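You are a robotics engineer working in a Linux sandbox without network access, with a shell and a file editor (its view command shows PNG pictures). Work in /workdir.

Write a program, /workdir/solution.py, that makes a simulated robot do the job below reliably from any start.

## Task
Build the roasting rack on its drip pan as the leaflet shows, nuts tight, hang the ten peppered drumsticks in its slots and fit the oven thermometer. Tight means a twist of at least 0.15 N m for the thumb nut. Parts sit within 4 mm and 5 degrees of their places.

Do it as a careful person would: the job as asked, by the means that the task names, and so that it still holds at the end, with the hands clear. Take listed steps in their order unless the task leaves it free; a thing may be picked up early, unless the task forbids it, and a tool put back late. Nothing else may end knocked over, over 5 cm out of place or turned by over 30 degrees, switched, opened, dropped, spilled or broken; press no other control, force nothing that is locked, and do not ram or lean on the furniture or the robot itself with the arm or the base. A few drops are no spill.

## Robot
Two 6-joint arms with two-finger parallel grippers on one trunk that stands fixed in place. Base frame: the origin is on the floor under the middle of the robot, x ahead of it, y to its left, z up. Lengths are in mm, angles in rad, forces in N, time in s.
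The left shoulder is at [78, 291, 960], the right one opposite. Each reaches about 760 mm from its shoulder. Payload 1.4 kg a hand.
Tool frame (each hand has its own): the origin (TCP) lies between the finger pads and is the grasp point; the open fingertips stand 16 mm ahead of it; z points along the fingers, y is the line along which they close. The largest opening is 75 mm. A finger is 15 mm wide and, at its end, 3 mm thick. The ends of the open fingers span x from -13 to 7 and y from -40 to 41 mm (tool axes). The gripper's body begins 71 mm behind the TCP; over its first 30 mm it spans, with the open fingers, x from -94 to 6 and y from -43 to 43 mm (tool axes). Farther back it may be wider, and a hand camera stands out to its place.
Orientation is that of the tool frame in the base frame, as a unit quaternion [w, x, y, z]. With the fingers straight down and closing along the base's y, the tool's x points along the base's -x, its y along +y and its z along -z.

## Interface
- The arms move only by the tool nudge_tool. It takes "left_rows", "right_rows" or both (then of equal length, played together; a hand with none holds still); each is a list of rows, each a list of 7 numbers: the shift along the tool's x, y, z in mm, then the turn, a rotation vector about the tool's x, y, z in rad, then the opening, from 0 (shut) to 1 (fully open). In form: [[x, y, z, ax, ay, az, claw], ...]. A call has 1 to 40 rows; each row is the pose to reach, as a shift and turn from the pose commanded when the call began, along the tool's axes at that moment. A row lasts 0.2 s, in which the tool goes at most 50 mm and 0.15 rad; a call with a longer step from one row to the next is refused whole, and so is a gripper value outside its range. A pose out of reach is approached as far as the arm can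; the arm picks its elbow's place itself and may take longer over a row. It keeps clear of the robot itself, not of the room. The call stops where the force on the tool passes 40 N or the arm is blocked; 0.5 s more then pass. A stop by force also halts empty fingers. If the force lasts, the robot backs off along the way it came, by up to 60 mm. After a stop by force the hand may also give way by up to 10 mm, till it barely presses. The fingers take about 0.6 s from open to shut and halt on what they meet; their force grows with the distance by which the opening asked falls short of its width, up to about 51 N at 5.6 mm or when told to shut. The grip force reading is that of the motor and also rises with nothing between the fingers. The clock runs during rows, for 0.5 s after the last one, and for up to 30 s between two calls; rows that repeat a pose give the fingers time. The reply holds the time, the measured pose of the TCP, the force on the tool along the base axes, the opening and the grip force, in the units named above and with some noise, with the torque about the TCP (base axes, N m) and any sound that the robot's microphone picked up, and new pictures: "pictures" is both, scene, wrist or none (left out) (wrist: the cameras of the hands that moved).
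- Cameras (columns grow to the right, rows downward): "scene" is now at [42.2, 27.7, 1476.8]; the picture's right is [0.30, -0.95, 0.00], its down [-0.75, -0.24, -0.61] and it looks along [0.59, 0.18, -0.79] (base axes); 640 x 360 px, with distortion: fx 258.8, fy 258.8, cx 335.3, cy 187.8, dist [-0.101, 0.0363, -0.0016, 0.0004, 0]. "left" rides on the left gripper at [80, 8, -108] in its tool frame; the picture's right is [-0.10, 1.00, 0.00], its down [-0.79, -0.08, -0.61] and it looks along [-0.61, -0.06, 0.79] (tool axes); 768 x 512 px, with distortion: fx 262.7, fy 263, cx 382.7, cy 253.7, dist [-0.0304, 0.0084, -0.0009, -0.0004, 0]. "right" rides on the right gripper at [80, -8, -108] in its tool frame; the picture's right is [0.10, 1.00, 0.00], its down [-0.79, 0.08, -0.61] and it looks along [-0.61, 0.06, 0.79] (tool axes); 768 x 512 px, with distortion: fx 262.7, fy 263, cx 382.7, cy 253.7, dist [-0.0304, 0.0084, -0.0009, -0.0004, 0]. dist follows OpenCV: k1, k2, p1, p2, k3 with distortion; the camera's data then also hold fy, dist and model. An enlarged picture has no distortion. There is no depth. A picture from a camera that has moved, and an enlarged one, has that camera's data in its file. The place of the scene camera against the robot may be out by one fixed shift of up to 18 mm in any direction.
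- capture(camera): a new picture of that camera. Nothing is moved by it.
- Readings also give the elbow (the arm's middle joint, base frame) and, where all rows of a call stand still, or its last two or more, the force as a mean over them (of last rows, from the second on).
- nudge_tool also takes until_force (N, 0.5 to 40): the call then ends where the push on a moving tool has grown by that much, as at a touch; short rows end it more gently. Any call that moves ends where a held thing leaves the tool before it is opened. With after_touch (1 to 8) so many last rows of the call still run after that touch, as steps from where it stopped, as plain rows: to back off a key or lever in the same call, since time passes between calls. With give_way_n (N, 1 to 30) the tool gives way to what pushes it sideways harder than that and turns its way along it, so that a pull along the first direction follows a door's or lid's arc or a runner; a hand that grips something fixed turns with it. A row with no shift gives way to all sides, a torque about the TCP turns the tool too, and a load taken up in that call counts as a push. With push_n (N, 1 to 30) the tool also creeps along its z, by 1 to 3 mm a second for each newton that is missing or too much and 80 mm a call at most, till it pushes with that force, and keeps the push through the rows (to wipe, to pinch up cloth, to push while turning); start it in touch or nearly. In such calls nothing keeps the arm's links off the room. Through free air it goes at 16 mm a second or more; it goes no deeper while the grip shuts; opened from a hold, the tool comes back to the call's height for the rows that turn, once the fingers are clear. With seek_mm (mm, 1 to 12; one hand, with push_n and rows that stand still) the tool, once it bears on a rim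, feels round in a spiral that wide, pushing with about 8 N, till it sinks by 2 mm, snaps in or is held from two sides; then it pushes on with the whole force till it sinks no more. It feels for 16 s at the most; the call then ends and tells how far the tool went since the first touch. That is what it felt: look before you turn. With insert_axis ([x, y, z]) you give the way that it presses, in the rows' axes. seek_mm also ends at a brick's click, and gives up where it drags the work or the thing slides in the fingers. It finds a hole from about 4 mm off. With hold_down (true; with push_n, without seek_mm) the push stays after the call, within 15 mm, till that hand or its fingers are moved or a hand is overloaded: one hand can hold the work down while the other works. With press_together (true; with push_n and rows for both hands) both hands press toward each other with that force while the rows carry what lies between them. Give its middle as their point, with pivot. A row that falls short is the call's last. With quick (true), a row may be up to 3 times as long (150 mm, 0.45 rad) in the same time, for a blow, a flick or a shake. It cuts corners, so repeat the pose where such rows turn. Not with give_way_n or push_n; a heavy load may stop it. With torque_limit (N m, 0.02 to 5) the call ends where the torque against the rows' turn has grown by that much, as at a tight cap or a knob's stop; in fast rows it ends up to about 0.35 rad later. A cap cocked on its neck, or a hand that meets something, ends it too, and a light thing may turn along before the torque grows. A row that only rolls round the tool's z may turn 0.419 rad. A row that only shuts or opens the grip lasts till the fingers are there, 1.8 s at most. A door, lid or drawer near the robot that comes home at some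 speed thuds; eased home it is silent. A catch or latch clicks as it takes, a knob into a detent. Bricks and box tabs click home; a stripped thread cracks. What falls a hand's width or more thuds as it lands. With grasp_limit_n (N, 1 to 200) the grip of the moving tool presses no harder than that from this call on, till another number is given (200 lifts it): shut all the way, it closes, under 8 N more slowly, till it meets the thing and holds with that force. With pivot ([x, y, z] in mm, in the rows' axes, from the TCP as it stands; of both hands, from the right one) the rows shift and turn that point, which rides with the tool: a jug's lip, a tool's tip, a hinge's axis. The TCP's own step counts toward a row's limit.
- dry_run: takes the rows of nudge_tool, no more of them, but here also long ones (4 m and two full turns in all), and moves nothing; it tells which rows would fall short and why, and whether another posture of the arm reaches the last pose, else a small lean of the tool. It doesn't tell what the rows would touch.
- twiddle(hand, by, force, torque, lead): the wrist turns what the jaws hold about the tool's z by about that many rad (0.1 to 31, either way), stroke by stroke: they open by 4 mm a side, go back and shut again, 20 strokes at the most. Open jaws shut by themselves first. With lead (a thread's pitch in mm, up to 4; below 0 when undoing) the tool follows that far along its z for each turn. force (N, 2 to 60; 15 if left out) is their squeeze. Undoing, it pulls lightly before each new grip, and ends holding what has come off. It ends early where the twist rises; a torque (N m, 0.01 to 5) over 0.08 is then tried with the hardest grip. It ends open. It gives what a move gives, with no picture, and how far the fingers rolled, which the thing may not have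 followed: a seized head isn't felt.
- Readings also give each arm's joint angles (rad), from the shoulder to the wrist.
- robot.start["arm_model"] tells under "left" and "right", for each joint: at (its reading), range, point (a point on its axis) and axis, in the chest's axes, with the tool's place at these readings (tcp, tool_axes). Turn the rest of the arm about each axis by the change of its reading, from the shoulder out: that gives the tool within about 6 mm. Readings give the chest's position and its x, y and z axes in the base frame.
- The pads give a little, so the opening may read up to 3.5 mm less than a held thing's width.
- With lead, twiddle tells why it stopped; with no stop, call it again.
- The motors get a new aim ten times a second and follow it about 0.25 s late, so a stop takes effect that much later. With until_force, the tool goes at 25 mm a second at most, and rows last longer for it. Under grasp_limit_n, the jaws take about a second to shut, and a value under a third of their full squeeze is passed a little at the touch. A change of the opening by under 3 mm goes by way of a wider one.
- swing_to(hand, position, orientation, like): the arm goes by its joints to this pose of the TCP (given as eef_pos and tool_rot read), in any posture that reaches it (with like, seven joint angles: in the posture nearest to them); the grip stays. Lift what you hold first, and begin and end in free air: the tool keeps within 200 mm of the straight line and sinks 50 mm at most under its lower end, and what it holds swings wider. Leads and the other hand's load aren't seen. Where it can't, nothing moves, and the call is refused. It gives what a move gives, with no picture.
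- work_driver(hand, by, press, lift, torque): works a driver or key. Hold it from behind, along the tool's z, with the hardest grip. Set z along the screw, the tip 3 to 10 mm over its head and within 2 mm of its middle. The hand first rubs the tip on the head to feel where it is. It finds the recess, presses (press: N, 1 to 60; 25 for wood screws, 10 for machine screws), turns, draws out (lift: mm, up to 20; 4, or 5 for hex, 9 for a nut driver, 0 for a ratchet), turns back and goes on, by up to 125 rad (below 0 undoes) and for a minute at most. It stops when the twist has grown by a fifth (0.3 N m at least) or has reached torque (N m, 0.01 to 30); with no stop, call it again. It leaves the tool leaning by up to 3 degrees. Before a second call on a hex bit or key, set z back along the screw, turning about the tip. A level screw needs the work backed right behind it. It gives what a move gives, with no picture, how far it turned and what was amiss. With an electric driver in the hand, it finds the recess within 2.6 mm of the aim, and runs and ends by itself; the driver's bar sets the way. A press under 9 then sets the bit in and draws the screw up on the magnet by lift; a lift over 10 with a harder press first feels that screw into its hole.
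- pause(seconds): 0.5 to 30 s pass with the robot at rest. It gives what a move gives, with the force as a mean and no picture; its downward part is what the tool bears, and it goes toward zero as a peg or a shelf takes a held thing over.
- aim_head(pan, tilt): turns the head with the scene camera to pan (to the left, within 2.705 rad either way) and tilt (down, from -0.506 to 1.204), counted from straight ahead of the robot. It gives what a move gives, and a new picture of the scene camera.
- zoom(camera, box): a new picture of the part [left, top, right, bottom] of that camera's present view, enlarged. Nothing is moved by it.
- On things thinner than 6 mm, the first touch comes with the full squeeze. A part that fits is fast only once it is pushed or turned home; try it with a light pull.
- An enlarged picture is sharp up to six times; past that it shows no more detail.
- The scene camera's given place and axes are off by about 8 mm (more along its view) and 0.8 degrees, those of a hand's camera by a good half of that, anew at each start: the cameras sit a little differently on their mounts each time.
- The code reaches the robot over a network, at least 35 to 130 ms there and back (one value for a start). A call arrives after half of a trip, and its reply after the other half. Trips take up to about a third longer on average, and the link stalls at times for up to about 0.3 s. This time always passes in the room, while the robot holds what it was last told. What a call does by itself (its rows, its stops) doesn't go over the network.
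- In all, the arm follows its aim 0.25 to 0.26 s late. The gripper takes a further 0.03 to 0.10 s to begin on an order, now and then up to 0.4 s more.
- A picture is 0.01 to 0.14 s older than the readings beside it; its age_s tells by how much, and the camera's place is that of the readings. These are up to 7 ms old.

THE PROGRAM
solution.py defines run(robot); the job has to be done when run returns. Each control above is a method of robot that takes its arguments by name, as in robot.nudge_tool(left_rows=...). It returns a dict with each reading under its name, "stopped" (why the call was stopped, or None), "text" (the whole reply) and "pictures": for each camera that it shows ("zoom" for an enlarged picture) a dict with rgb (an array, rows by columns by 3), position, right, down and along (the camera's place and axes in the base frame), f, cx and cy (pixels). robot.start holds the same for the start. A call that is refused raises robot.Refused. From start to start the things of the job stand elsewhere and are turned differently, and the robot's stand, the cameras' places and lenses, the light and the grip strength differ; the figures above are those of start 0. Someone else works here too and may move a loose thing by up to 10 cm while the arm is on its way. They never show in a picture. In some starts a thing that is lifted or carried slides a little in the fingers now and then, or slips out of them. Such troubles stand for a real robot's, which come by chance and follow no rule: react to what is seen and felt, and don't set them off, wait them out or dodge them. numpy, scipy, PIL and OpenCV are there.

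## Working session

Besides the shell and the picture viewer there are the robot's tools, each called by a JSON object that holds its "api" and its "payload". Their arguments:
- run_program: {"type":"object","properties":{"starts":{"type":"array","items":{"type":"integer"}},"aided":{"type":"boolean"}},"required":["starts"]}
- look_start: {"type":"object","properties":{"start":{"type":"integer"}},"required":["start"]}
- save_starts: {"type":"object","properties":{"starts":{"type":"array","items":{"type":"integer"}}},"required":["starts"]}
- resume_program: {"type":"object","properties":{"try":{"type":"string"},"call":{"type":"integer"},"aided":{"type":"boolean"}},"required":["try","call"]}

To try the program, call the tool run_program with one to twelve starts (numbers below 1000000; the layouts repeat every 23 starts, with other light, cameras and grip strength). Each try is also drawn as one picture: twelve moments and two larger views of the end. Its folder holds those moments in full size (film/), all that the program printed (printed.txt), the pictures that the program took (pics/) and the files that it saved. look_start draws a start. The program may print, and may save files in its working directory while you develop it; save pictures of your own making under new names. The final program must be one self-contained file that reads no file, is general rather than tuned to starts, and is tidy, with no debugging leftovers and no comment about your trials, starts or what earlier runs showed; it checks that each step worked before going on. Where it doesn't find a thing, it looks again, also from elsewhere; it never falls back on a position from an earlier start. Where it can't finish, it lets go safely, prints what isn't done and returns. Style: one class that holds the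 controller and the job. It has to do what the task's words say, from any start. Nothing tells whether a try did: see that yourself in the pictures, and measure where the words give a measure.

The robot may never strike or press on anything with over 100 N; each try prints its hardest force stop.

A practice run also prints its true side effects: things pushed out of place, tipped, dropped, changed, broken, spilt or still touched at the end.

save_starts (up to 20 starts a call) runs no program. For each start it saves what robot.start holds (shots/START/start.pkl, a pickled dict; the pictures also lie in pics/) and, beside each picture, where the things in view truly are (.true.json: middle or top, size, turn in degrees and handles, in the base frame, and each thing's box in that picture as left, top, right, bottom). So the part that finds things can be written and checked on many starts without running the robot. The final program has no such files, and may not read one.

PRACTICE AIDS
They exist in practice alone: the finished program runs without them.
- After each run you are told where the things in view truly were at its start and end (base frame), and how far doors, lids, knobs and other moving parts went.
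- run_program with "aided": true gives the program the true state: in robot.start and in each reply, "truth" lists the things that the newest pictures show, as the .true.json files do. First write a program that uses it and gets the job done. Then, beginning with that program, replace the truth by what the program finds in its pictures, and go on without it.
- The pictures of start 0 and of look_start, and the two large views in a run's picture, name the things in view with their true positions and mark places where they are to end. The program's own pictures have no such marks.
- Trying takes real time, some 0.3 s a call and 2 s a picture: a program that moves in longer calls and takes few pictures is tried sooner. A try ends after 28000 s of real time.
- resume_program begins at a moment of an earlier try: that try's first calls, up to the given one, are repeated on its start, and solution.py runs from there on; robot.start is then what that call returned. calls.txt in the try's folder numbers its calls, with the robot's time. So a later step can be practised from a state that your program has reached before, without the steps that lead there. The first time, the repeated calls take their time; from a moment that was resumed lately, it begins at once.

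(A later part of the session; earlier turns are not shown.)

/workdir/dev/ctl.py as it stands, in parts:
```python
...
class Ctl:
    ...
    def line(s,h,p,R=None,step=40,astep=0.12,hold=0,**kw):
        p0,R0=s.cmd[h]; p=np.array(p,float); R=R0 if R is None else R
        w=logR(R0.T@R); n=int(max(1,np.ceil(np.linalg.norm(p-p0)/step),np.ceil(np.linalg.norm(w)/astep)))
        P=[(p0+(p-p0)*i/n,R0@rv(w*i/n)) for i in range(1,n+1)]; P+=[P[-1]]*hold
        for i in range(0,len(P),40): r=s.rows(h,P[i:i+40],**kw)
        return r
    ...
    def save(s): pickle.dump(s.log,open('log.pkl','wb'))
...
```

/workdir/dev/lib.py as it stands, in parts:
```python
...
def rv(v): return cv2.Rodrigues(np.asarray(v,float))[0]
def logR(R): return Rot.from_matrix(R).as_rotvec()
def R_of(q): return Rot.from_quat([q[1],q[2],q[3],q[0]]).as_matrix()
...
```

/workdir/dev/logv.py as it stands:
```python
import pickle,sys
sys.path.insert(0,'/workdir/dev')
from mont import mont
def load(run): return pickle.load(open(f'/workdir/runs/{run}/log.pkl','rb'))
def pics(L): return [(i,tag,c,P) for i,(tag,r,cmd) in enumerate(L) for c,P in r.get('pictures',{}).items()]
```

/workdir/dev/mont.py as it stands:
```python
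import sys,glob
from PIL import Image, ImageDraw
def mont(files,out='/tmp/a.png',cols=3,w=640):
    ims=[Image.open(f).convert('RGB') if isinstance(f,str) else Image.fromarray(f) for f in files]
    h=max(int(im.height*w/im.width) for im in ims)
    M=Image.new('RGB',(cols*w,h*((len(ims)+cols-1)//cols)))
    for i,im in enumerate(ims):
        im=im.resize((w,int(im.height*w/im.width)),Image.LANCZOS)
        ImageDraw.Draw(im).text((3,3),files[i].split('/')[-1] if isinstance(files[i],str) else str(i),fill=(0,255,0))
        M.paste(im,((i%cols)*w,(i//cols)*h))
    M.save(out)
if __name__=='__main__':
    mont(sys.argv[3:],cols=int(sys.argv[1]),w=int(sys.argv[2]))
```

View /tmp/a.png

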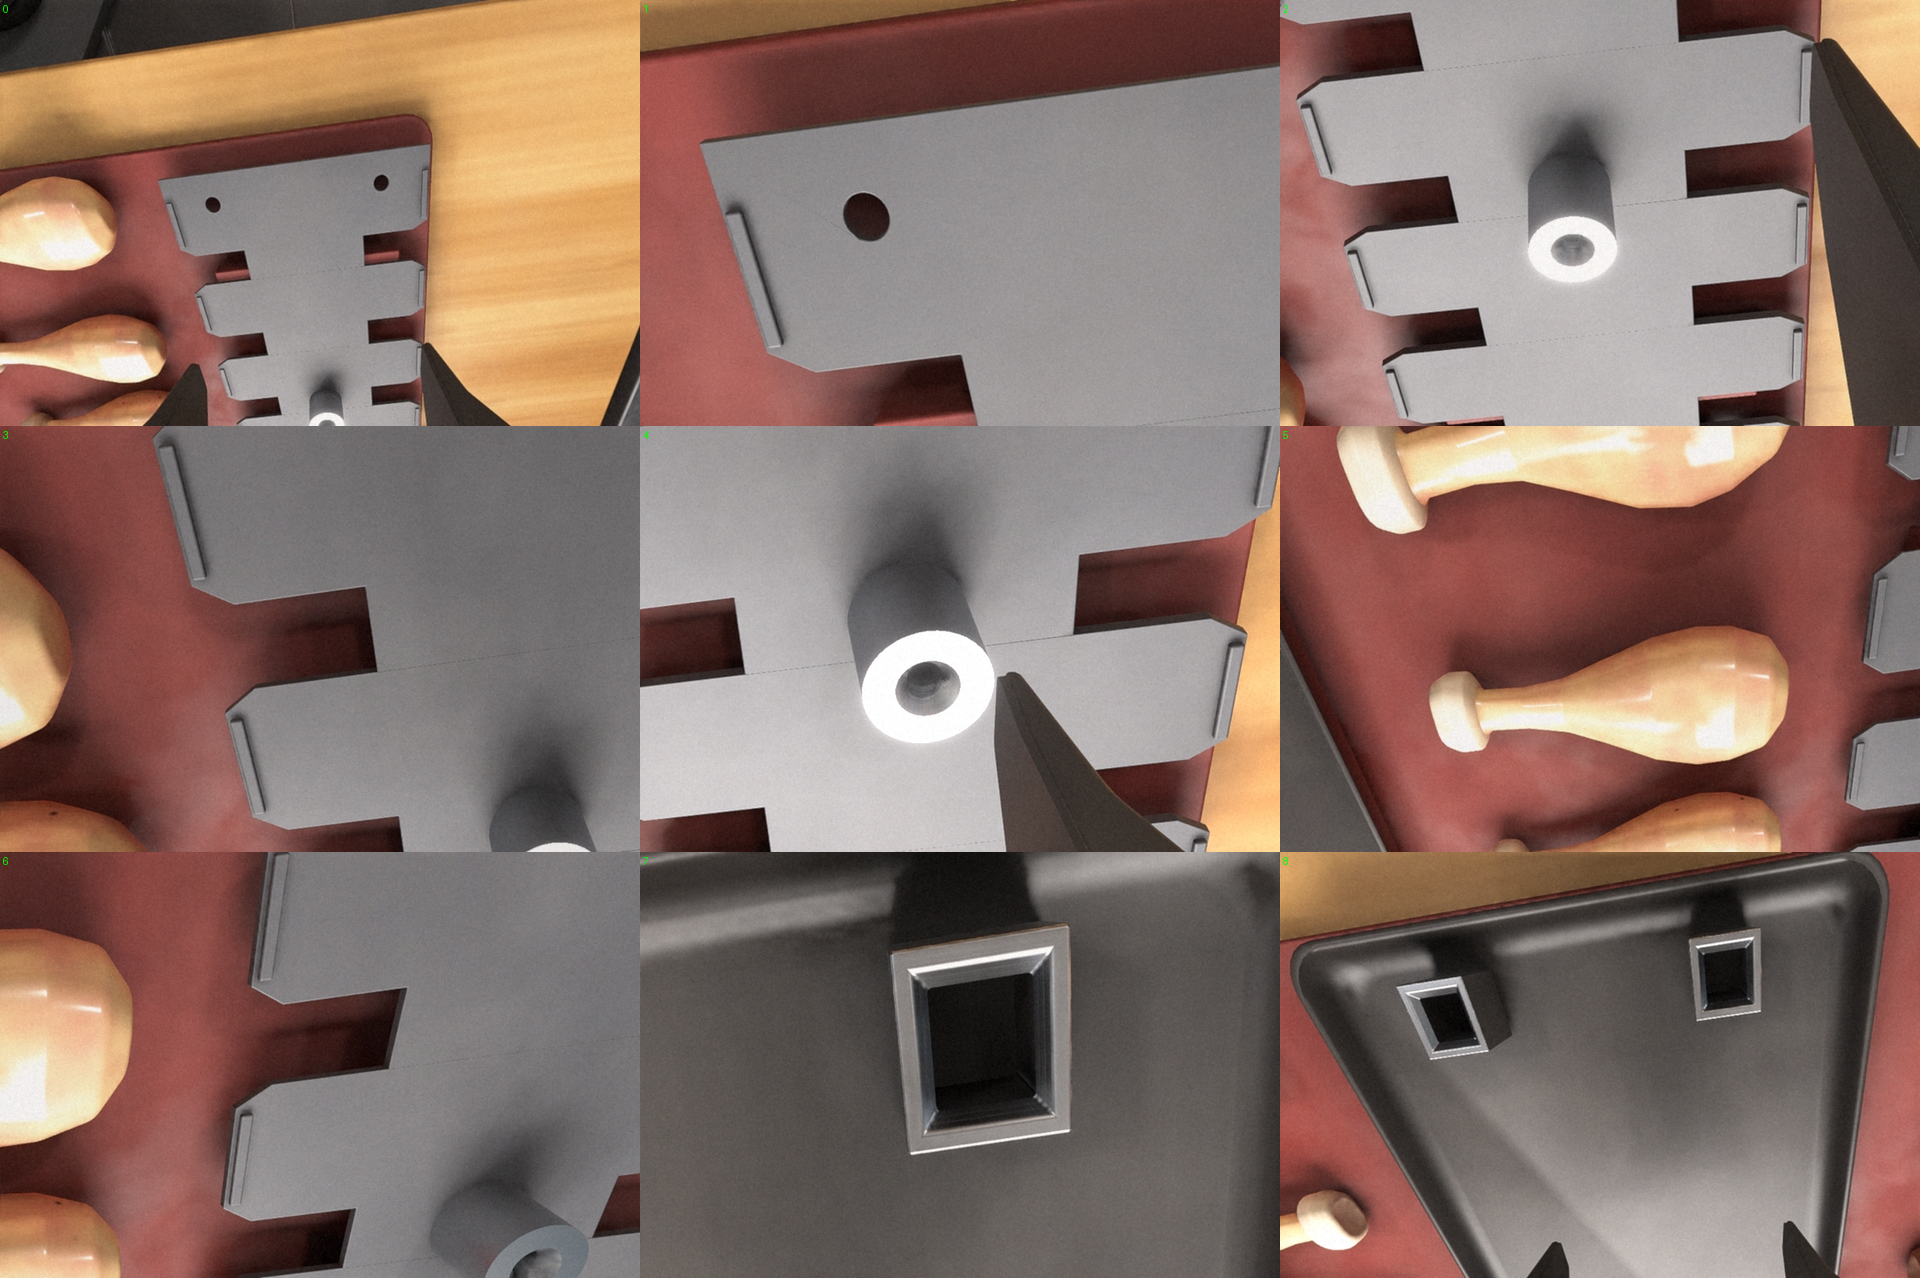

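View /tmp/b.png

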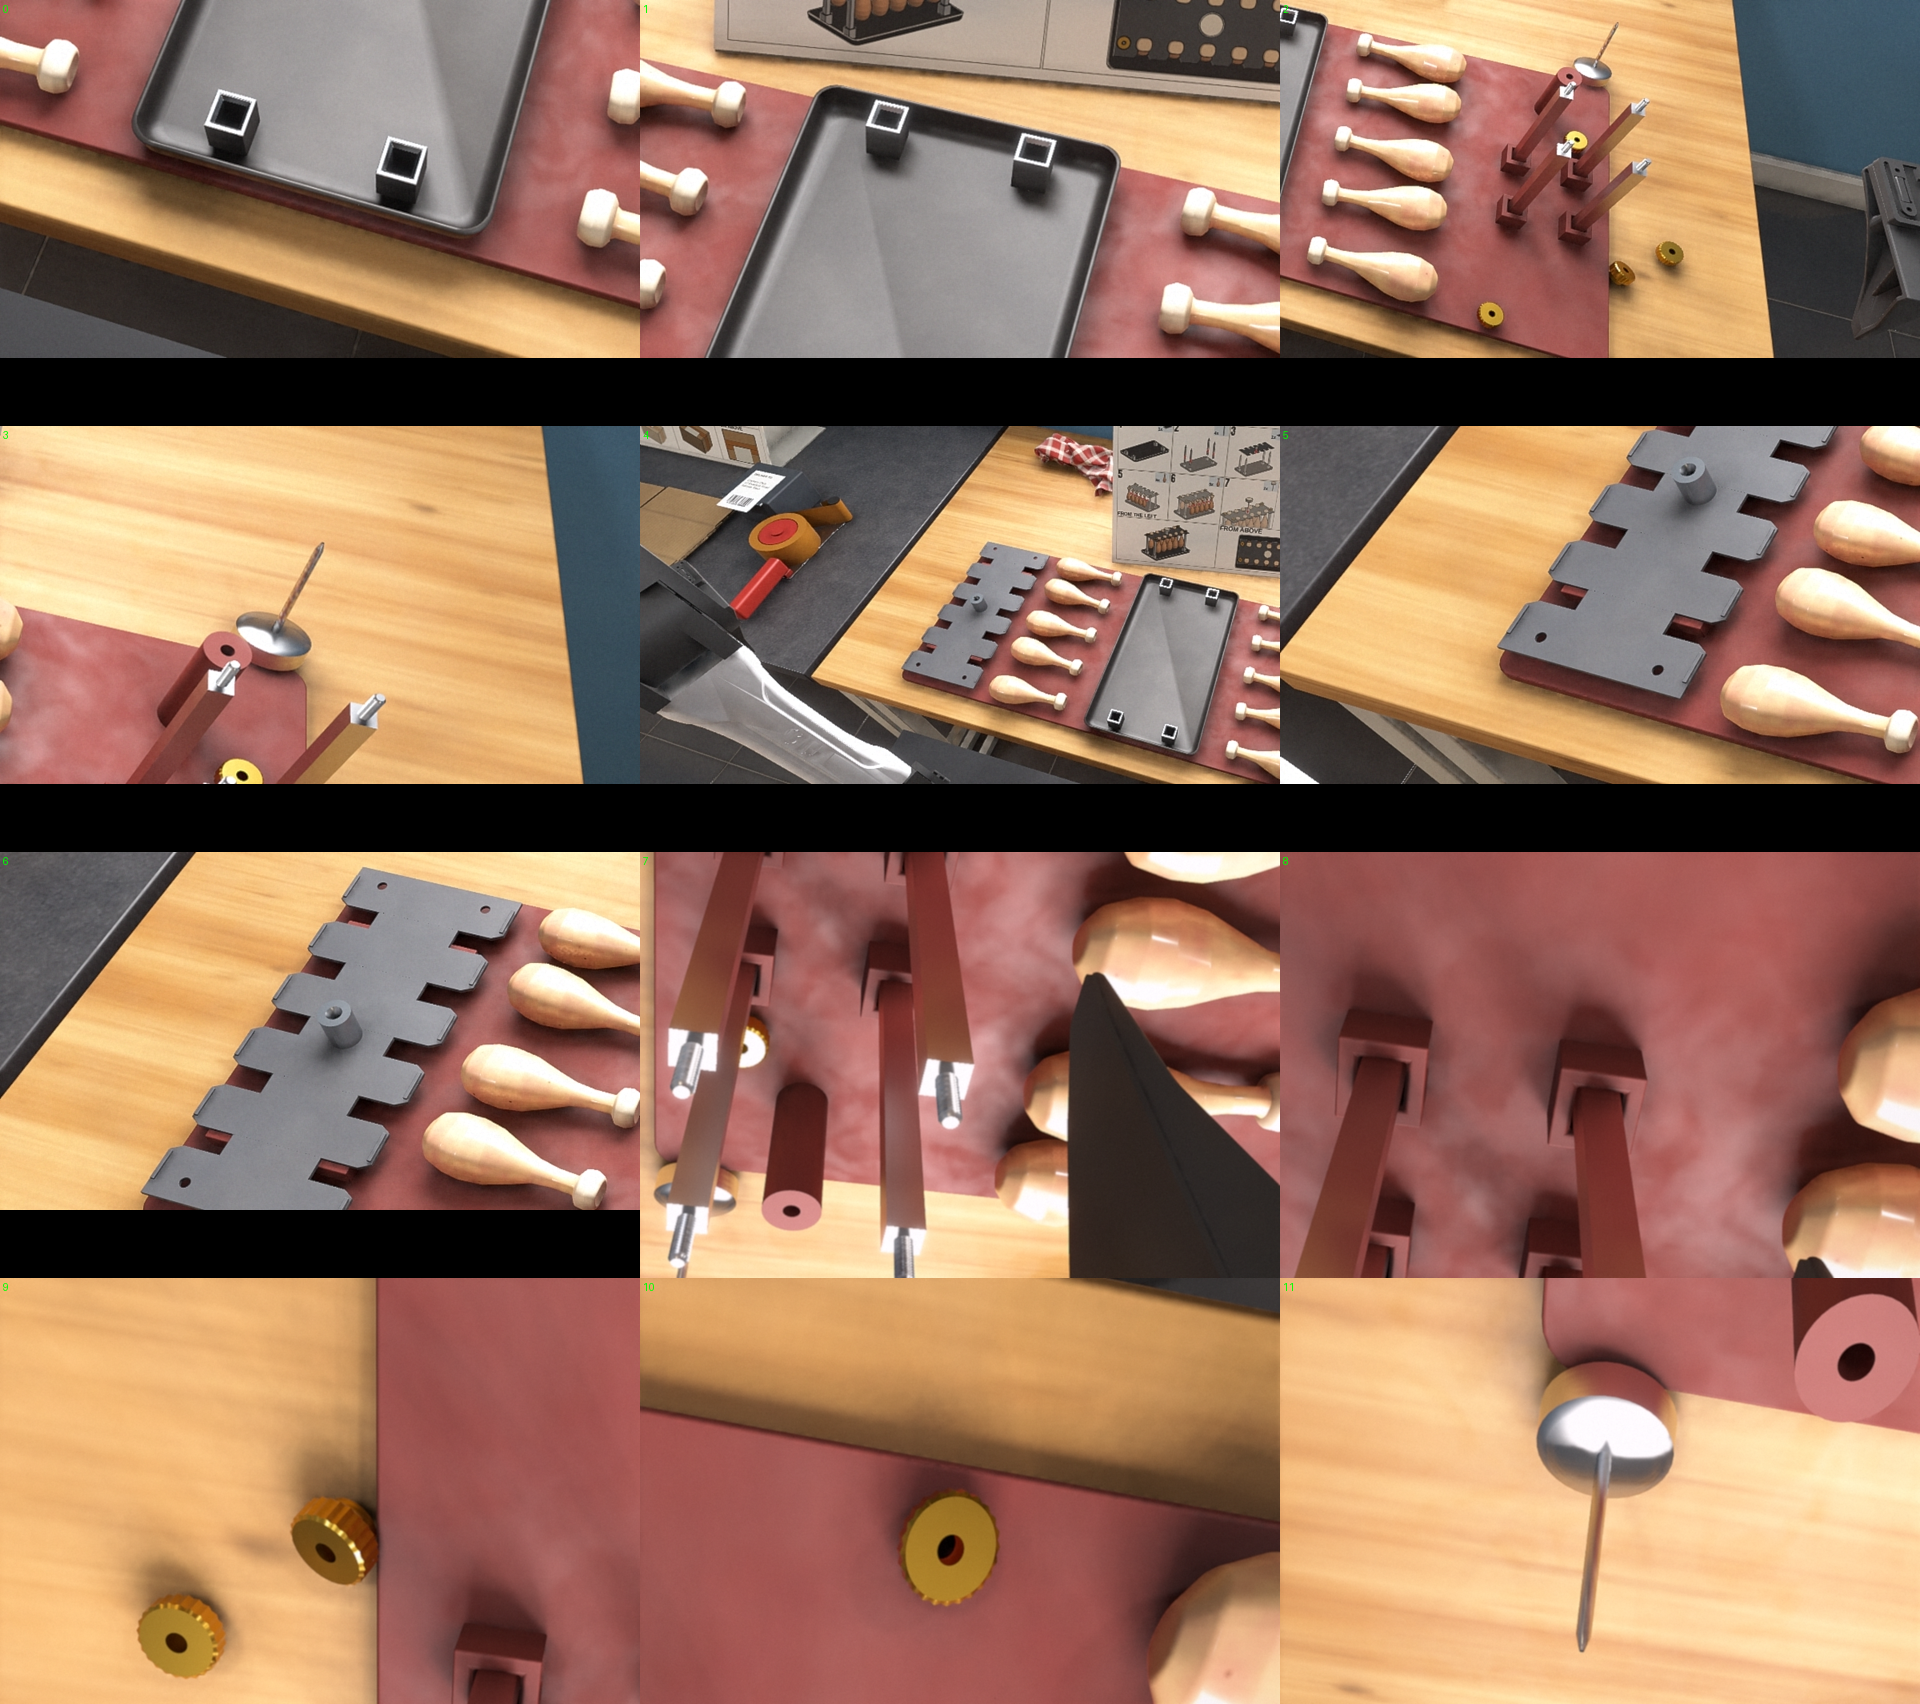

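```bash
cd /workdir/dev; python3 -c "
from logv import *
from lib import *
L=load('005_start0'); Ps=pics(L)
ims=[]
for j in [34,35,36,37]:
    i,tag,c,P=Ps[j]; 
    k=i
    while 'right_eef_pos' not in L[k][1]: k-=1
    st=L[k][1]; p=np.array(st['right_eef_pos']); R=R_of(st['right_tool_rot'])
    im=cv2.resize(P['rgb'],None,fx=1.5,fy=1.5,interpolation=cv2.INTER_CUBIC)
    A=np.array([P['right'],P['down'],P['along']])
    def pr(x):
        d=A@(p+R@np.array(x,float)-P['position']); return (int(1.5*(P['cx']+P['f']*d[0]/d[2])),int(1.5*(P['cy']+P['f']*d[1]/d[2])))
    for a,col in enumerate([(255,0,0),(0,255,0),(0,0,255)]): cv2.line(im,pr([0,0,0]),pr(np.eye(3)[a]*50),col,1)
    cv2.circle(im,pr([80,-8,-108]),3,(255,255,0),1); cv2.circle(im,pr([-44,0,-166.3]),3,(255,255,0),1)
    for z in (-71,-101): cv2.polylines(im,[np.array([pr([x,y,z]) for x,y in [(-94,-43),(6,-43),(6,43),(-94,43)]])],True,(0,255,255),1)
    ims.append(im)
mont(ims+[Ps[j][3]['rgb'] for j in [39,40]],'/tmp/a.png',2,960)
print([ (k,v) for k,v in L[54][1].items() if k!='pictures'])
"
```

```text
[('stopped', None), ('text', '2.46 times; it has an f, cx and cy of its own'), ('2.46 times; it has an f, cx and cy of its own', ''), ('truth', [{'name': 'rack leg', 'centre': [405.0, -205.0, 833.0], 'size': [12.0, 12.0, 166.0], 'yaw': -90.0, 'tilt': 0, 'foot_top_z': [750.0, 916.0]}, {'name': 'rack leg', 'centre': [405.0, -270.0, 833.0], 'size': [12.0, 12.0, 166.0], 'yaw': -90.0, 'tilt': 0, 'foot_top_z': [750.0, 916.0]}, {'name': 'rack leg', 'centre': [470.0, -205.0, 833.0], 'size': [12.0, 12.0, 166.0], 'yaw': -90.0, 'tilt': 0, 'foot_top_z': [750.0, 916.0]}, {'name': 'rack leg', 'centre': [470.0, -270.0, 833.0], 'size': [12.0, 12.0, 166.0], 'yaw': -90.0, 'tilt': 0, 'foot_top_z': [750.0, 916.0]}, {'name': 'slotted plate',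 'centre': [440.0, 495.0, 777.0], 'size': [140.0, 316.0, 30.0], 'yaw': -90.0, 'tilt': 0, 'foot_top_z': [762.0, 792.0]}, {'name': 'chicken drumstick', 'centre': [298.0, 331.0, 766.0], 'size': [37.0, 46.0, 130.0], 'yaw': 94.0, 'tilt': 93, 'foot_top_z': [744.0, 789.0]}, {'name': 'chicken drumstick', 'centre': [373.0, 331.0, 766.0], 'size': [37.0, 46.0, 130.0], 'yaw': 87.0, 'tilt': 93, 'foot_top_z': [744.0, 789.0]}, {'name': 'chicken drumstick', 'centre': [438.0, 331.0, 766.0], 'size': [37.0, 46.0, 130.0], 'yaw': 92.0, 'tilt': 93, 'foot_top_z': [744.0, 789.0]}, {'name': 'chicken drumstick', 'centre': [512.0, 331.0, 766.0], 'size': [37.0, 46.0, 130.0], 'yaw': 86.0, 'tilt': 93, 'foot_top_z': [744.0, 789.0]}, {'name': 'chicken drumstick', 'centre': [575.0, 331.0, 766.0], 'size': [37.0, 46.0, 130.0], 'yaw': 93.0, 'tilt': 93, 'foot_top_z': [744.0, 789.0]}, {'name': 'chicken drumstick', 'centre': [300.0, -71.0, 766.0], 'size': [37.0, 46.0, 130.0], 'yaw': -92.0, 'tilt': 93, 'foot_top_z': [744.0, 789.0]}, {'name': 'chicken drumstick', 'centre': [374.0, -71.0, 766.0], 'size': [37.0, 46.0, 130.0], 'yaw': -86.0, 'tilt': 93, 'foot_top_z': [744.0, 789.0]}, {'name': 'chicken drumstick', 'centre': [437.0, -71.0, 766.0], 'size': [37.0, 46.0, 130.0], 'yaw': -93.0, 'tilt': 93, 'foot_top_z': [744.0, 789.0]}, {'name': 'chicken drumstick', 'centre': [512.0, -71.0, 766.0], 'size': [37.0, 46.0, 130.0], 'yaw': -87.0, 'tilt': 93, 'foot_top_z': [744.0, 789.0]}, {'name': 'chicken drumstick', 'centre': [575.0, -71.0, 766.0], 'size': [37.0, 46.0, 130.0], 'yaw': -94.0, 'tilt': 93, 'foot_top_z': [744.0, 789.0]}, {'name': 'oven thermometer', 'centre': [635.0, -286.0, 784.0], 'size': [44.0, 44.0, 80.0], 'yaw': -63.0, 'tilt': 163, 'foot_top_z': [737.0, 831.0]}])]
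```

View /tmp/a.png

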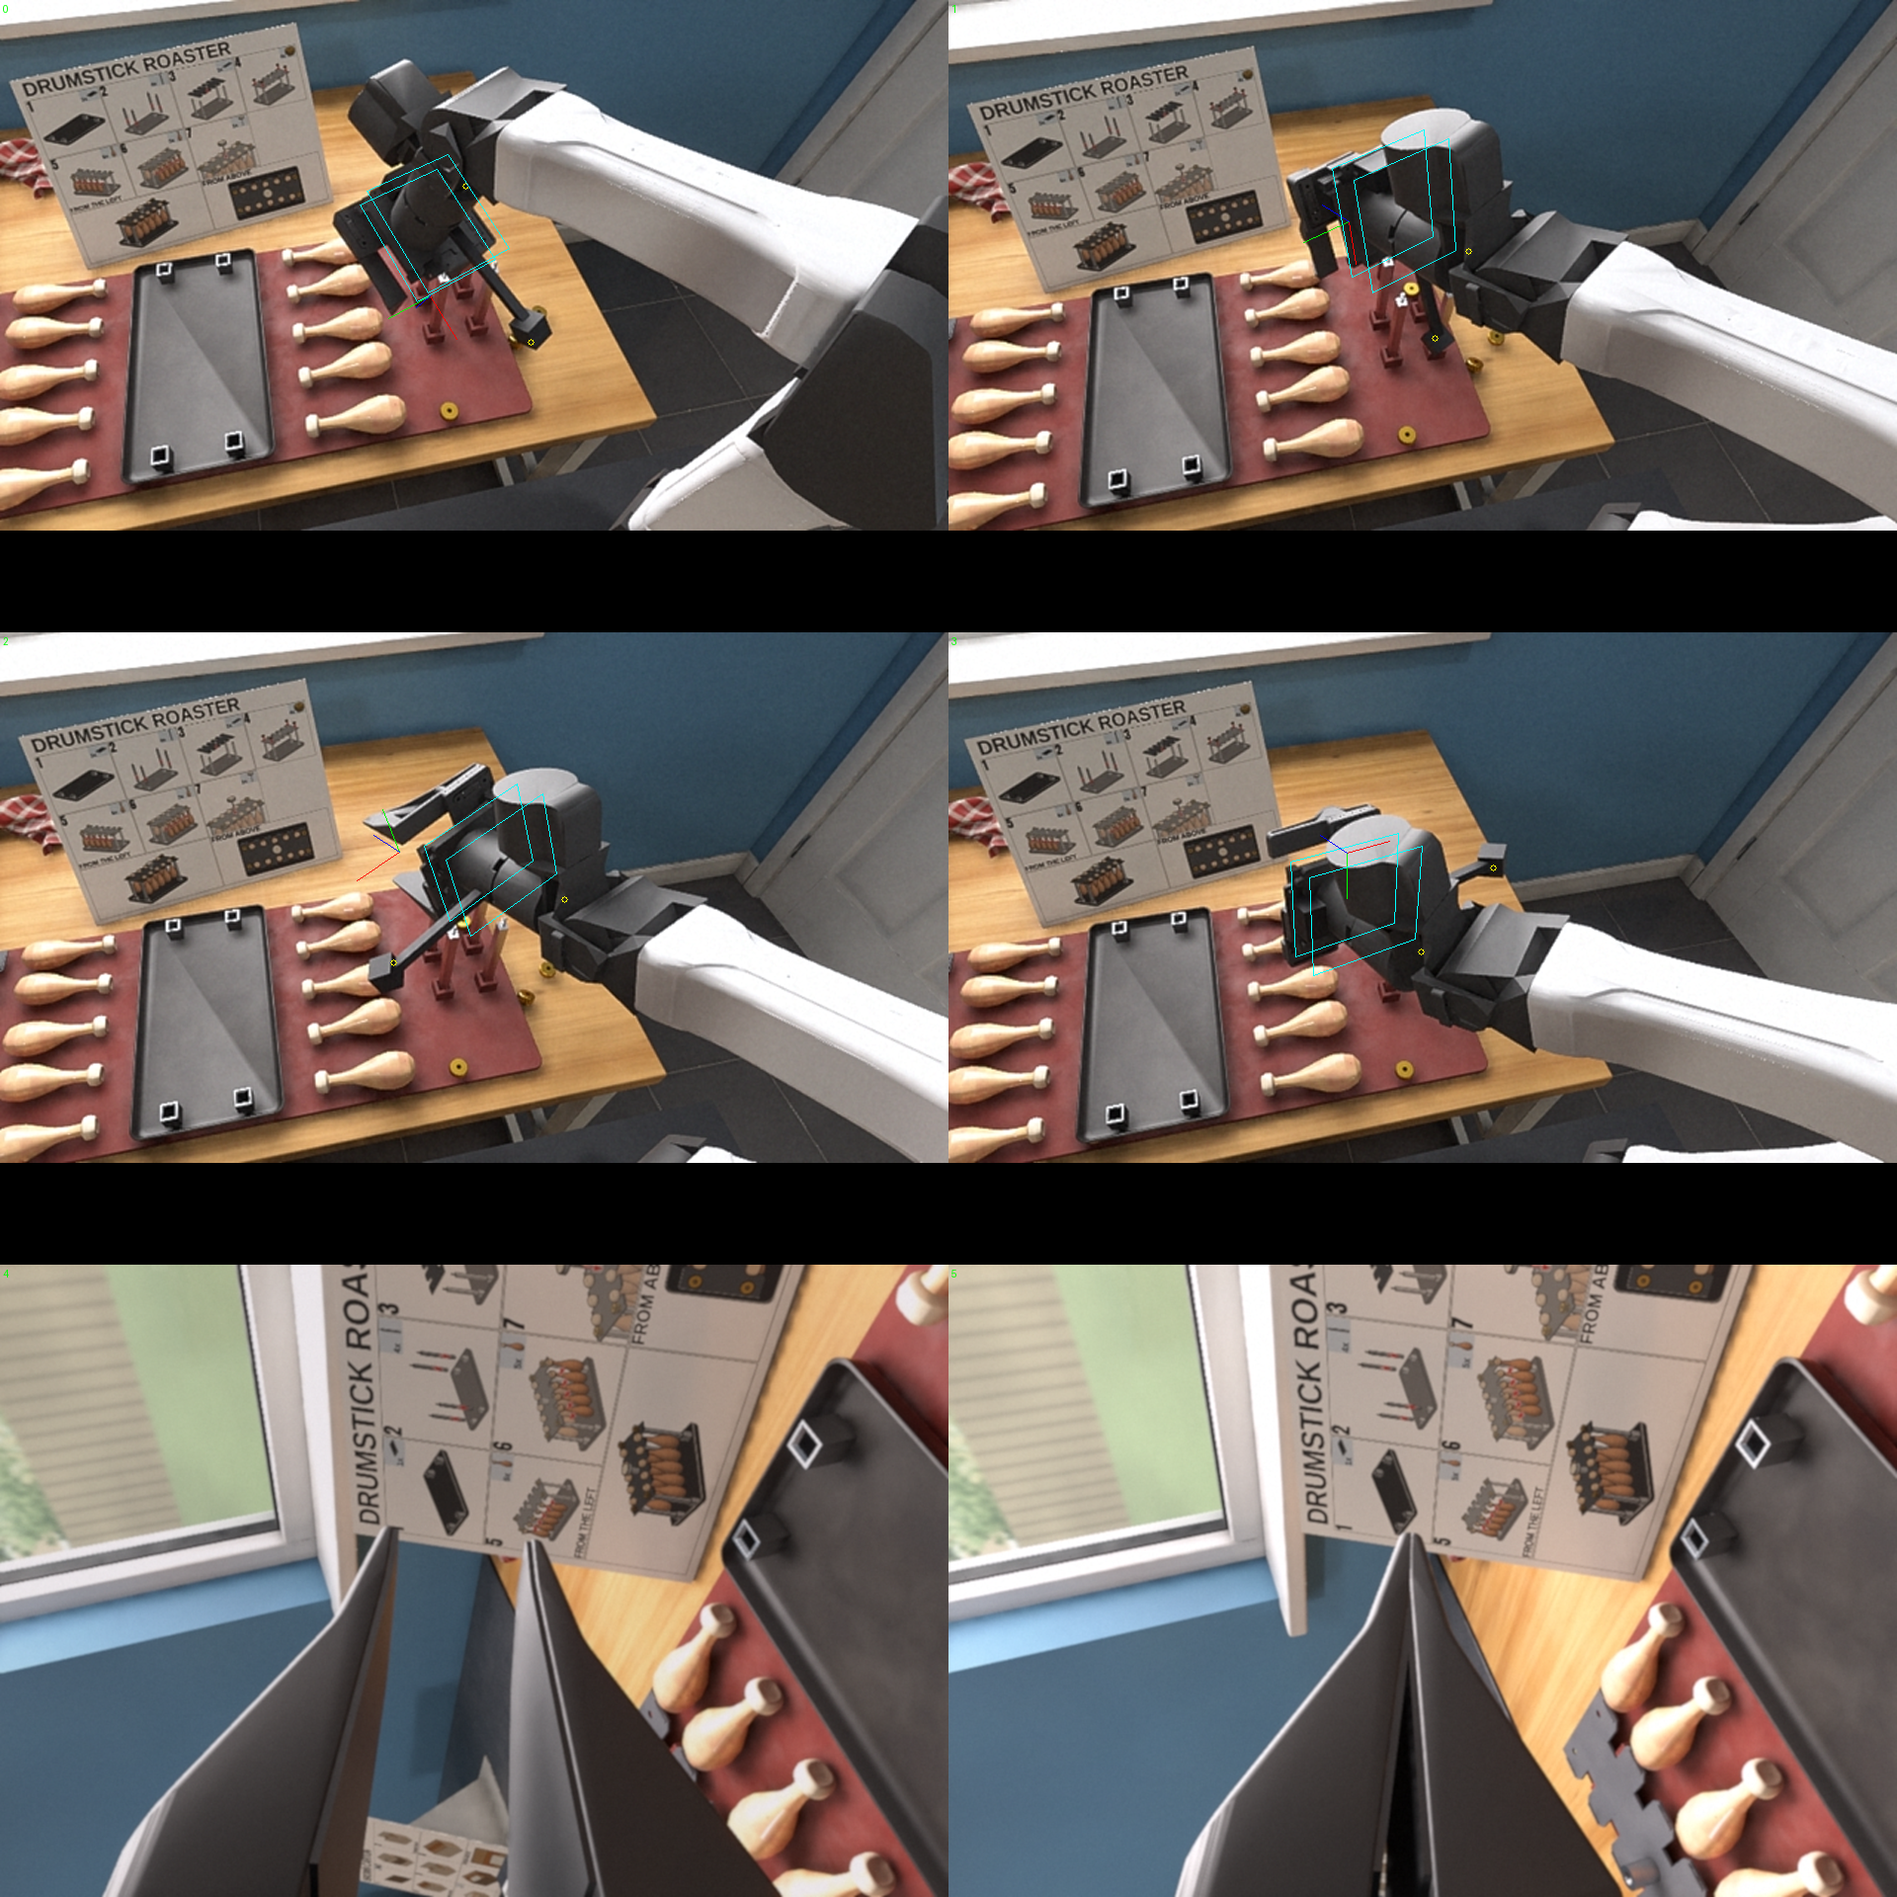

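```bash
cd /workdir/dev; cat > vis0.py <<'EOF'
from lib import *
from logv import *
class View:
    def __init__(s,P):
        im=P['rgb']; s.f=P['f']; s.fy=P.get('fy',P['f']); s.c=np.array([P['cx'],P['cy']])
        if P.get('dist') is not None:
            K=np.array([[s.f,0,s.c[0]],[0,s.fy,s.c[1]],[0,0,1]]); K2=K.copy(); K2[1,1]=s.f
            im=cv2.undistort(im,K,np.array(P['dist']),None,K2)
        s.im=im; s.p=np.array(P['position'],float); s.A=Rot.from_matrix(np.array([P['right'],P['down'],P['along']]).T).as_matrix()
        s.p0,s.A0=s.p.copy(),s.A.copy()
    def pr(s,X):
        d=(np.asarray(X,float)-s.p)@s.A; return s.c+s.f*d[...,:2]/d[...,2:]
    def ray(s,u):
        u=np.asarray(u,float); return np.concatenate([(u-s.c)/s.f,np.ones(u.shape[:-1]+(1,))],-1)@s.A.T
    def on(s,u,z):
        r=s.ray(u); return s.p+r*((z-s.p[2])/r[...,2:])
    def ortho(s,x0,x1,y0,y1,z,k):
        xs=np.arange(x1,x0,-1/k); ys=np.arange(y1,y0,-1/k)
        X=np.stack([*np.meshgrid(xs,ys,indexing='ij'),np.full((len(xs),len(ys)),z)],-1)
        u=s.pr(X).astype(np.float32); return cv2.remap(s.im,u[...,0],u[...,1],cv2.INTER_CUBIC)
def pnp(v,X,u):
    from scipy.optimize import least_squares
    p0,A0=v.p.copy(),v.A.copy()
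    def f(x):
        v.p=p0+x[:3]; v.A=rv(x[3:])@A0; return (v.pr(X)-u).ravel()
    r=least_squares(f,np.zeros(6)); f(r.x); return r
EOF
python3 -c "
from vis0 import *
L=load('005_start0'); Ps=pics(L)
v=View(Ps[3][3]); im=cv2.resize(v.im[100:400,200:520],None,fx=4,fy=4,interpolation=cv2.INTER_CUBIC)
from PIL import Image
for x in range(0,1280,80): cv2.putText(im,str(200+x//4),(x,12),0,0.4,(0,255,0)); im[14:24,x]=(0,255,0)
for y in range(0,1200,80): cv2.putText(im,str(100+y//4),(0,y),0,0.4,(0,255,0)); im[y,24:34]=(0,255,0)
for X in [[282,425,765],[282,565,765],[598,425,765],[598,565,765],[440,495,792]]:
    u=(v.pr(X)-[200,100])*4; cv2.circle(im,(int(u[0]),int(u[1])),5,(0,0,255),2)
Image.fromarray(im).save('/tmp/a.png')
"
```

```text
(no output)
```

View /tmp/a.png

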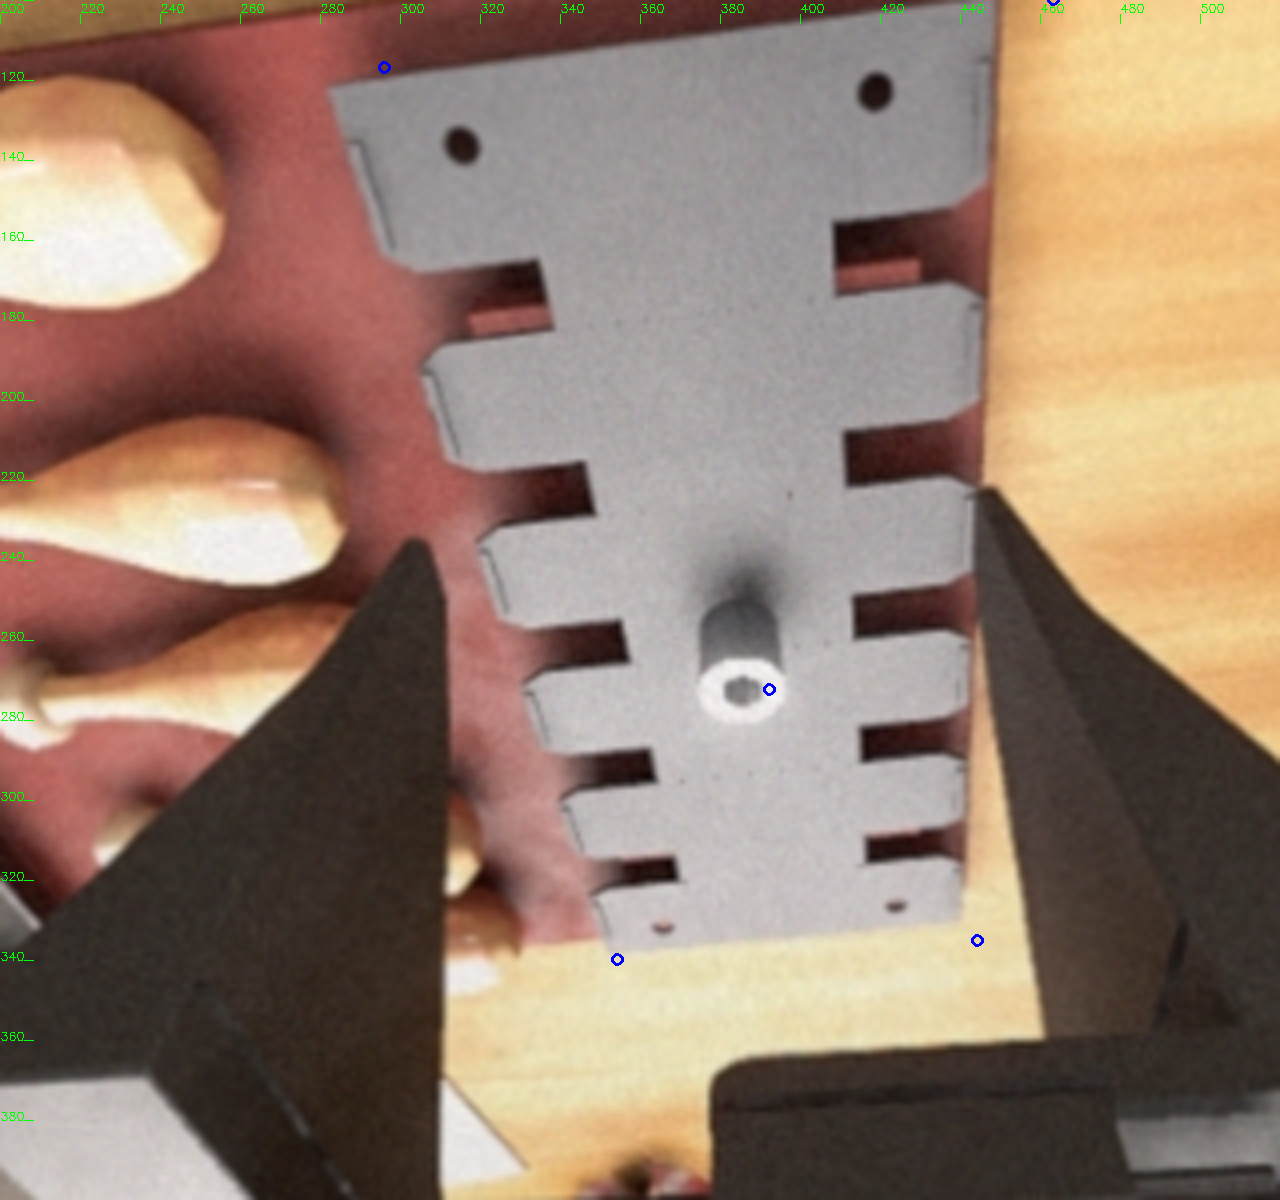

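```bash
cd /workdir/dev; cat > t2.py <<'EOF'
from vis0 import *
from PIL import Image
L=load('005_start0'); Ps=pics(L)
v=View(Ps[3][3])
u=np.array([[328,88],[993,-10],[607,953],[963,922],[742,690]])/4+[200,100]-0.375
X=np.array([[282,425,765],[282,565,765],[598,425,765],[598,565,765],[440,495,792.]])
r=pnp(v,X,u); print(r.x[:3],r.x[3:]/D,r.fun)
def grid(im,x1,y1,k,step=10,ox=0,oy=0):
    im=im.copy()
    for i in range(0,im.shape[0],int(step*k)):
        im[i,::4]=(0,255,0); cv2.putText(im,'%g'%(x1-i/k-ox),(0,i-2),0,0.4,(255,255,0))
    for j in range(0,im.shape[1],int(step*k)):
        im[::4,j]=(0,255,0); cv2.putText(im,'%g'%(y1-j/k-oy),(j+2,12),0,0.4,(255,255,0))
    return im
out=[]
for j,(x0,x1) in [(4,(270,410)),(6,(370,510))]:
    w=View(Ps[j][3]); w.p,w.A=v.p,v.A
    out.append(grid(w.ortho(x0,x1,415,575,765,6),x1,575,6,10,440,495))
Image.fromarray(np.hstack(out)).save('/tmp/a.png')
EOF
python3 t2.py
```

```text
[-4.88  7.67 -1.7 ] [ 1.37 -1.32 -1.48] [-0.49 -0.68  0.05  0.89  0.5   0.27  0.16 -0.07  0.11 -0.46]
```

View /tmp/a.png

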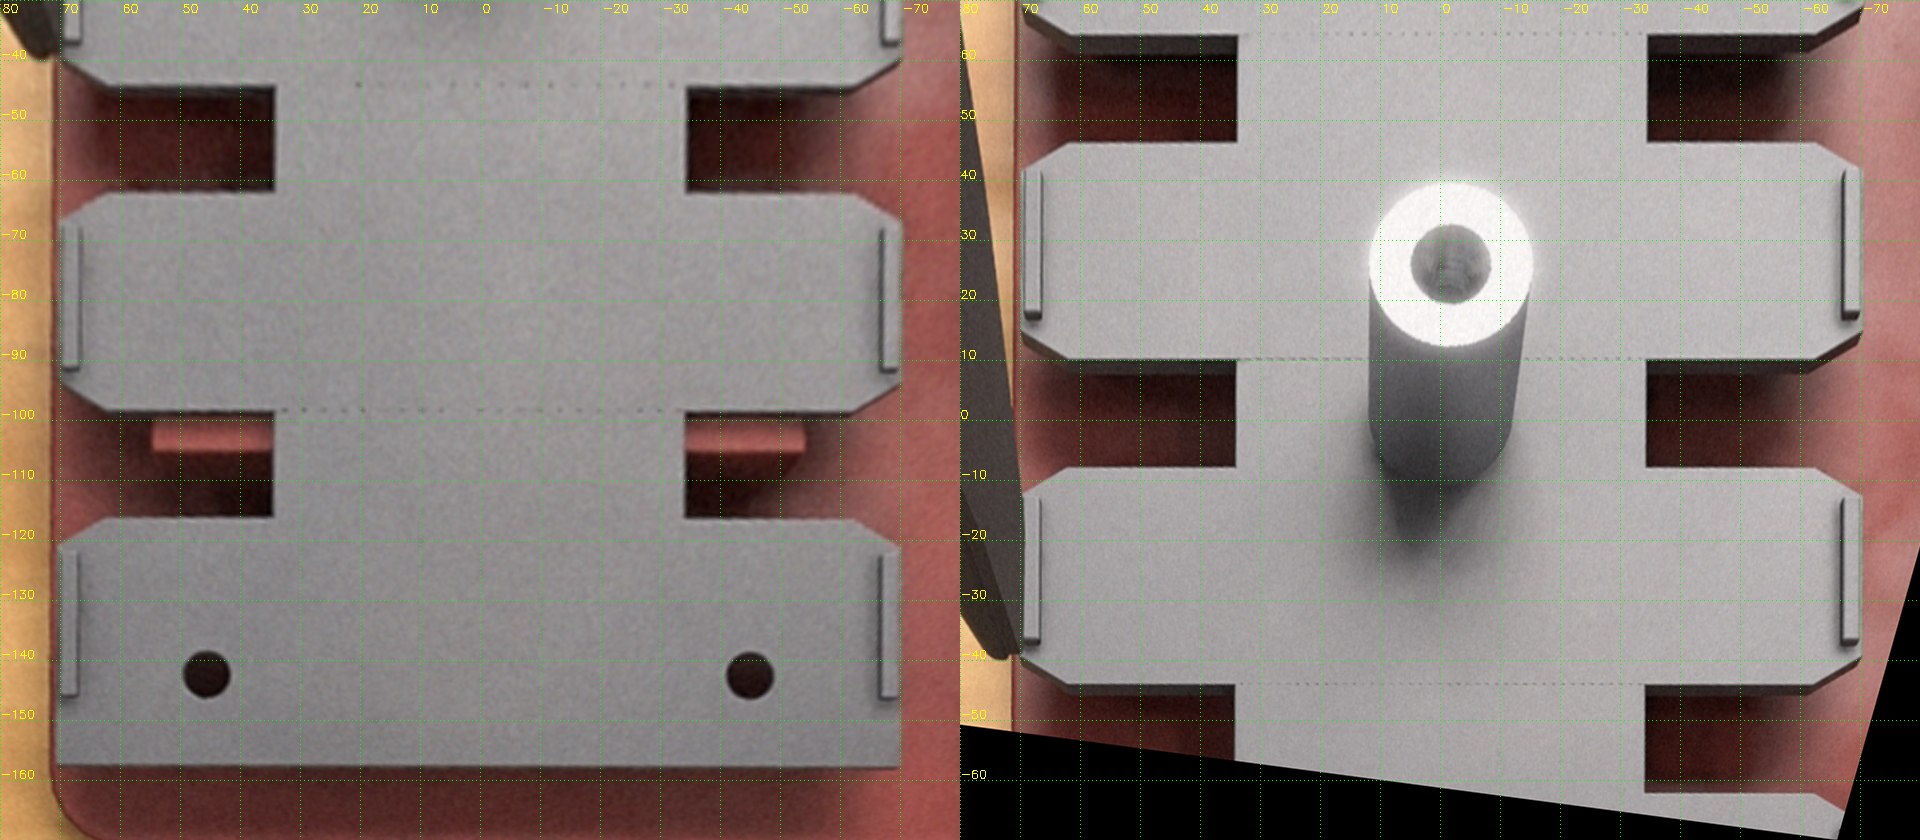

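```bash
cd /workdir/dev; cat >> vis0.py <<'EOF'
def outline(P,z,step=3,closed=True,trim=1.0):
    P=np.asarray(P,float); X=[];T=[]
    for a,b in zip(P,np.roll(P,-1,0)) if closed else zip(P[:-1],P[1:]):
        l=np.linalg.norm(b-a); t=(b-a)/l; tr=min(trim,l/2)
        n=max(1,int((l-2*tr)/step)+1); s=np.linspace(tr,l-tr,n) if n>1 else np.array([l/2])
        X+=[[*(a+t*k),z] for k in s]; T+=[[*t,0]]*n
    return np.array(X),np.array(T)
def circle(c,r,z,n=16):
    a=np.arange(n)*2*np.pi/n
    return np.c_[c[0]+r*np.cos(a),c[1]+r*np.sin(a),np.full(n,z)],np.c_[-np.sin(a),np.cos(a),np.zeros(n)]
def cat(*m): return np.vstack([a[0] for a in m]),np.vstack([a[1] for a in m])
def plate_model(z=0):
    side=[(-158,-70)]
    for k in range(-2,3):
        x=54*k; side+=[(x-13.5,-70),(x-9,-62),(x-9,-34),(x+9,-34),(x+9,-62),(x+13.5,-70)]
    side+=[(158,-70)]
    P=side+[(-x,-y) for x,y in side]
    return cat(outline(P,z),*[(lambda m:(m[0],-m[1]))(circle((a*143,b*45),4,z,10)) for a in (-1,1) for b in (-1,1)])
def search(v,X,T,rng,feat=None):
    u=v.pr(X); t=v.pr(X+T*0.5)-u; t/=np.linalg.norm(t,axis=1)[:,None]; n=np.c_[t[:,1],-t[:,0]]
    h,w=v.im.shape[:2]; ok=((X-v.p)@v.A[:,2]>20)&(u[:,0]>rng+2)&(u[:,0]<w-rng-3)&(u[:,1]>rng+2)&(u[:,1]<h-rng-3)
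    u[~ok]=0
    o=np.arange(-rng-1,rng+1.01,0.5); im=cv2.GaussianBlur(v.im.astype(np.float32),(0,0),0.8)
    pr=0
    for k in (-1.5,0,1.5):
        G=(u[:,None]+o[None,:,None]*n[:,None]+k*t[:,None]).astype(np.float32); pr=pr+cv2.remap(im,G[...,0],G[...,1],cv2.INTER_LINEAR)/3
    g=np.linalg.norm(pr[:,2:]-pr[:,:-2],axis=2); oo=o[1:-1]
    k=np.argmax(g*np.exp(-0.5*(oo/rng)**2),1); k=np.clip(k,1,len(oo)-2); i=np.arange(len(k))
    a,b,c=g[i,k-1],g[i,k],g[i,k+1]; d=np.clip(0.5*(a-c)/np.minimum(a-2*b+c,-1e-6),-1,1)
    off=oo[k]+0.5*d; ok&=(b>4)&(np.abs(off)<rng-0.5)
    return u+n*off[:,None],n,ok
def fit(views,model,rngs=(12,6,3,2),sig=(15,4*D),free=None,x0=(),verbose=True):
    """views share one pose; model(params)->(X,T)"""
    from scipy.optimize import least_squares
    x=np.r_[np.zeros(6),x0]; p0,A0=views[0].p.copy(),views[0].A.copy()
    def setp(x):
        for v in views: v.p=p0+x[:3]; v.A=rv(x[3:6])@A0
    for rng in rngs:
        setp(x); X,T=model(x[6:]); S=[search(v,X,T,int(np.ceil(rng*max(1,v.f/263)**0.7))) for v in views]
        def f(x):
            setp(x); X,T=model(x[6:])
            return np.concatenate([((v.pr(X[ok])-u[ok])*n[ok]).sum(1)/max(1,v.f/263)**0.7 for v,(u,n,ok) in zip(views,S)]+[x[:3]/sig[0]*0.3,x[3:6]/sig[1]*0.3])
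        r=least_squares(f,x,loss='cauchy',f_scale=max(0.3,rng/6),x_scale='jac'); x=r.x
    setp(x)
    if verbose: print('n',len(r.fun),'med',np.median(np.abs(r.fun)).round(3),'in',(np.abs(r.fun)<0.6).mean().round(2),'dp',views[0].p-views[0].p0,'dr',logR(views[0].A@views[0].A0.T)/D,x[6:])
    return x[6:]
def draw(v,X,k=1,col=(0,255,0),im=None):
    im=cv2.resize(v.im,None,fx=k,fy=k,interpolation=cv2.INTER_CUBIC) if im is None else im
    X=X[(X-v.p)@v.A[:,2]>20]
    for u in (v.pr(X)+0.5)*k-0.5:
        if np.abs(u).max()<5000: cv2.circle(im,(int(round(u[0]*8)),int(round(u[1]*8))),6,col,-1,cv2.LINE_AA,3)
    return im
def grid(im,x1,y1,k,step=10,ox=0,oy=0):
    im=im.copy()
    for i in range(0,im.shape[0],int(step*k)):
        im[i,::4]=(0,255,0); cv2.putText(im,'%g'%(x1-i/k-ox),(0,i-2),0,0.4,(0,255,255))
    for j in range(0,im.shape[1],int(step*k)):
        im[::4,j]=(0,255,0); cv2.putText(im,'%g'%(y1-j/k-oy),(j+2,12),0,0.4,(0,255,255))
    return im
EOF
cat > t3.py <<'EOF'
from vis0 import *
from PIL import Image
L=load('005_start0'); Ps=pics(L)
V=[View(Ps[j][3]) for j in range(16,26)]
def sq(c,a,z,st=2): return outline([(c[0]-a,c[1]-a),(c[0]+a,c[1]-a),(c[0]+a,c[1]+a),(c[0]-a,c[1]+a)],z,st)
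def model(p):
    X,T=plate_model(765); X=X+[440,495,0]
    return cat((X,T),circle((440,495),12,792),*[sq((x,y),6,900) for x in (405,470) for y in (-205,-270)])
fit(V[4:],model,(6,4,3,2,1))
for v in V[:4]: v.p,v.A=V[4].p,V[4].A
a=[draw(V[j],model(0)[0],1.5) for j in (4,5,7,8)]
b=[grid(V[2].ortho(260,360,30,230,775,4.8),360,230,4.8,10,440,130),grid(V[3].ortho(520,620,30,230,775,4.8),620,230,4.8,10,440,130)]
mont(a+b,'/tmp/a.png',2,960)
pickle.dump((V[4].p,V[4].A),open('/tmp/scene0.pkl','wb'))
EOF
python3 t3.py
```

```text
n 1907 med 0.075 in 0.97 dp [-19.38 -14.08  12.36] dr [ 0.36 -0.11  0.17] []
```

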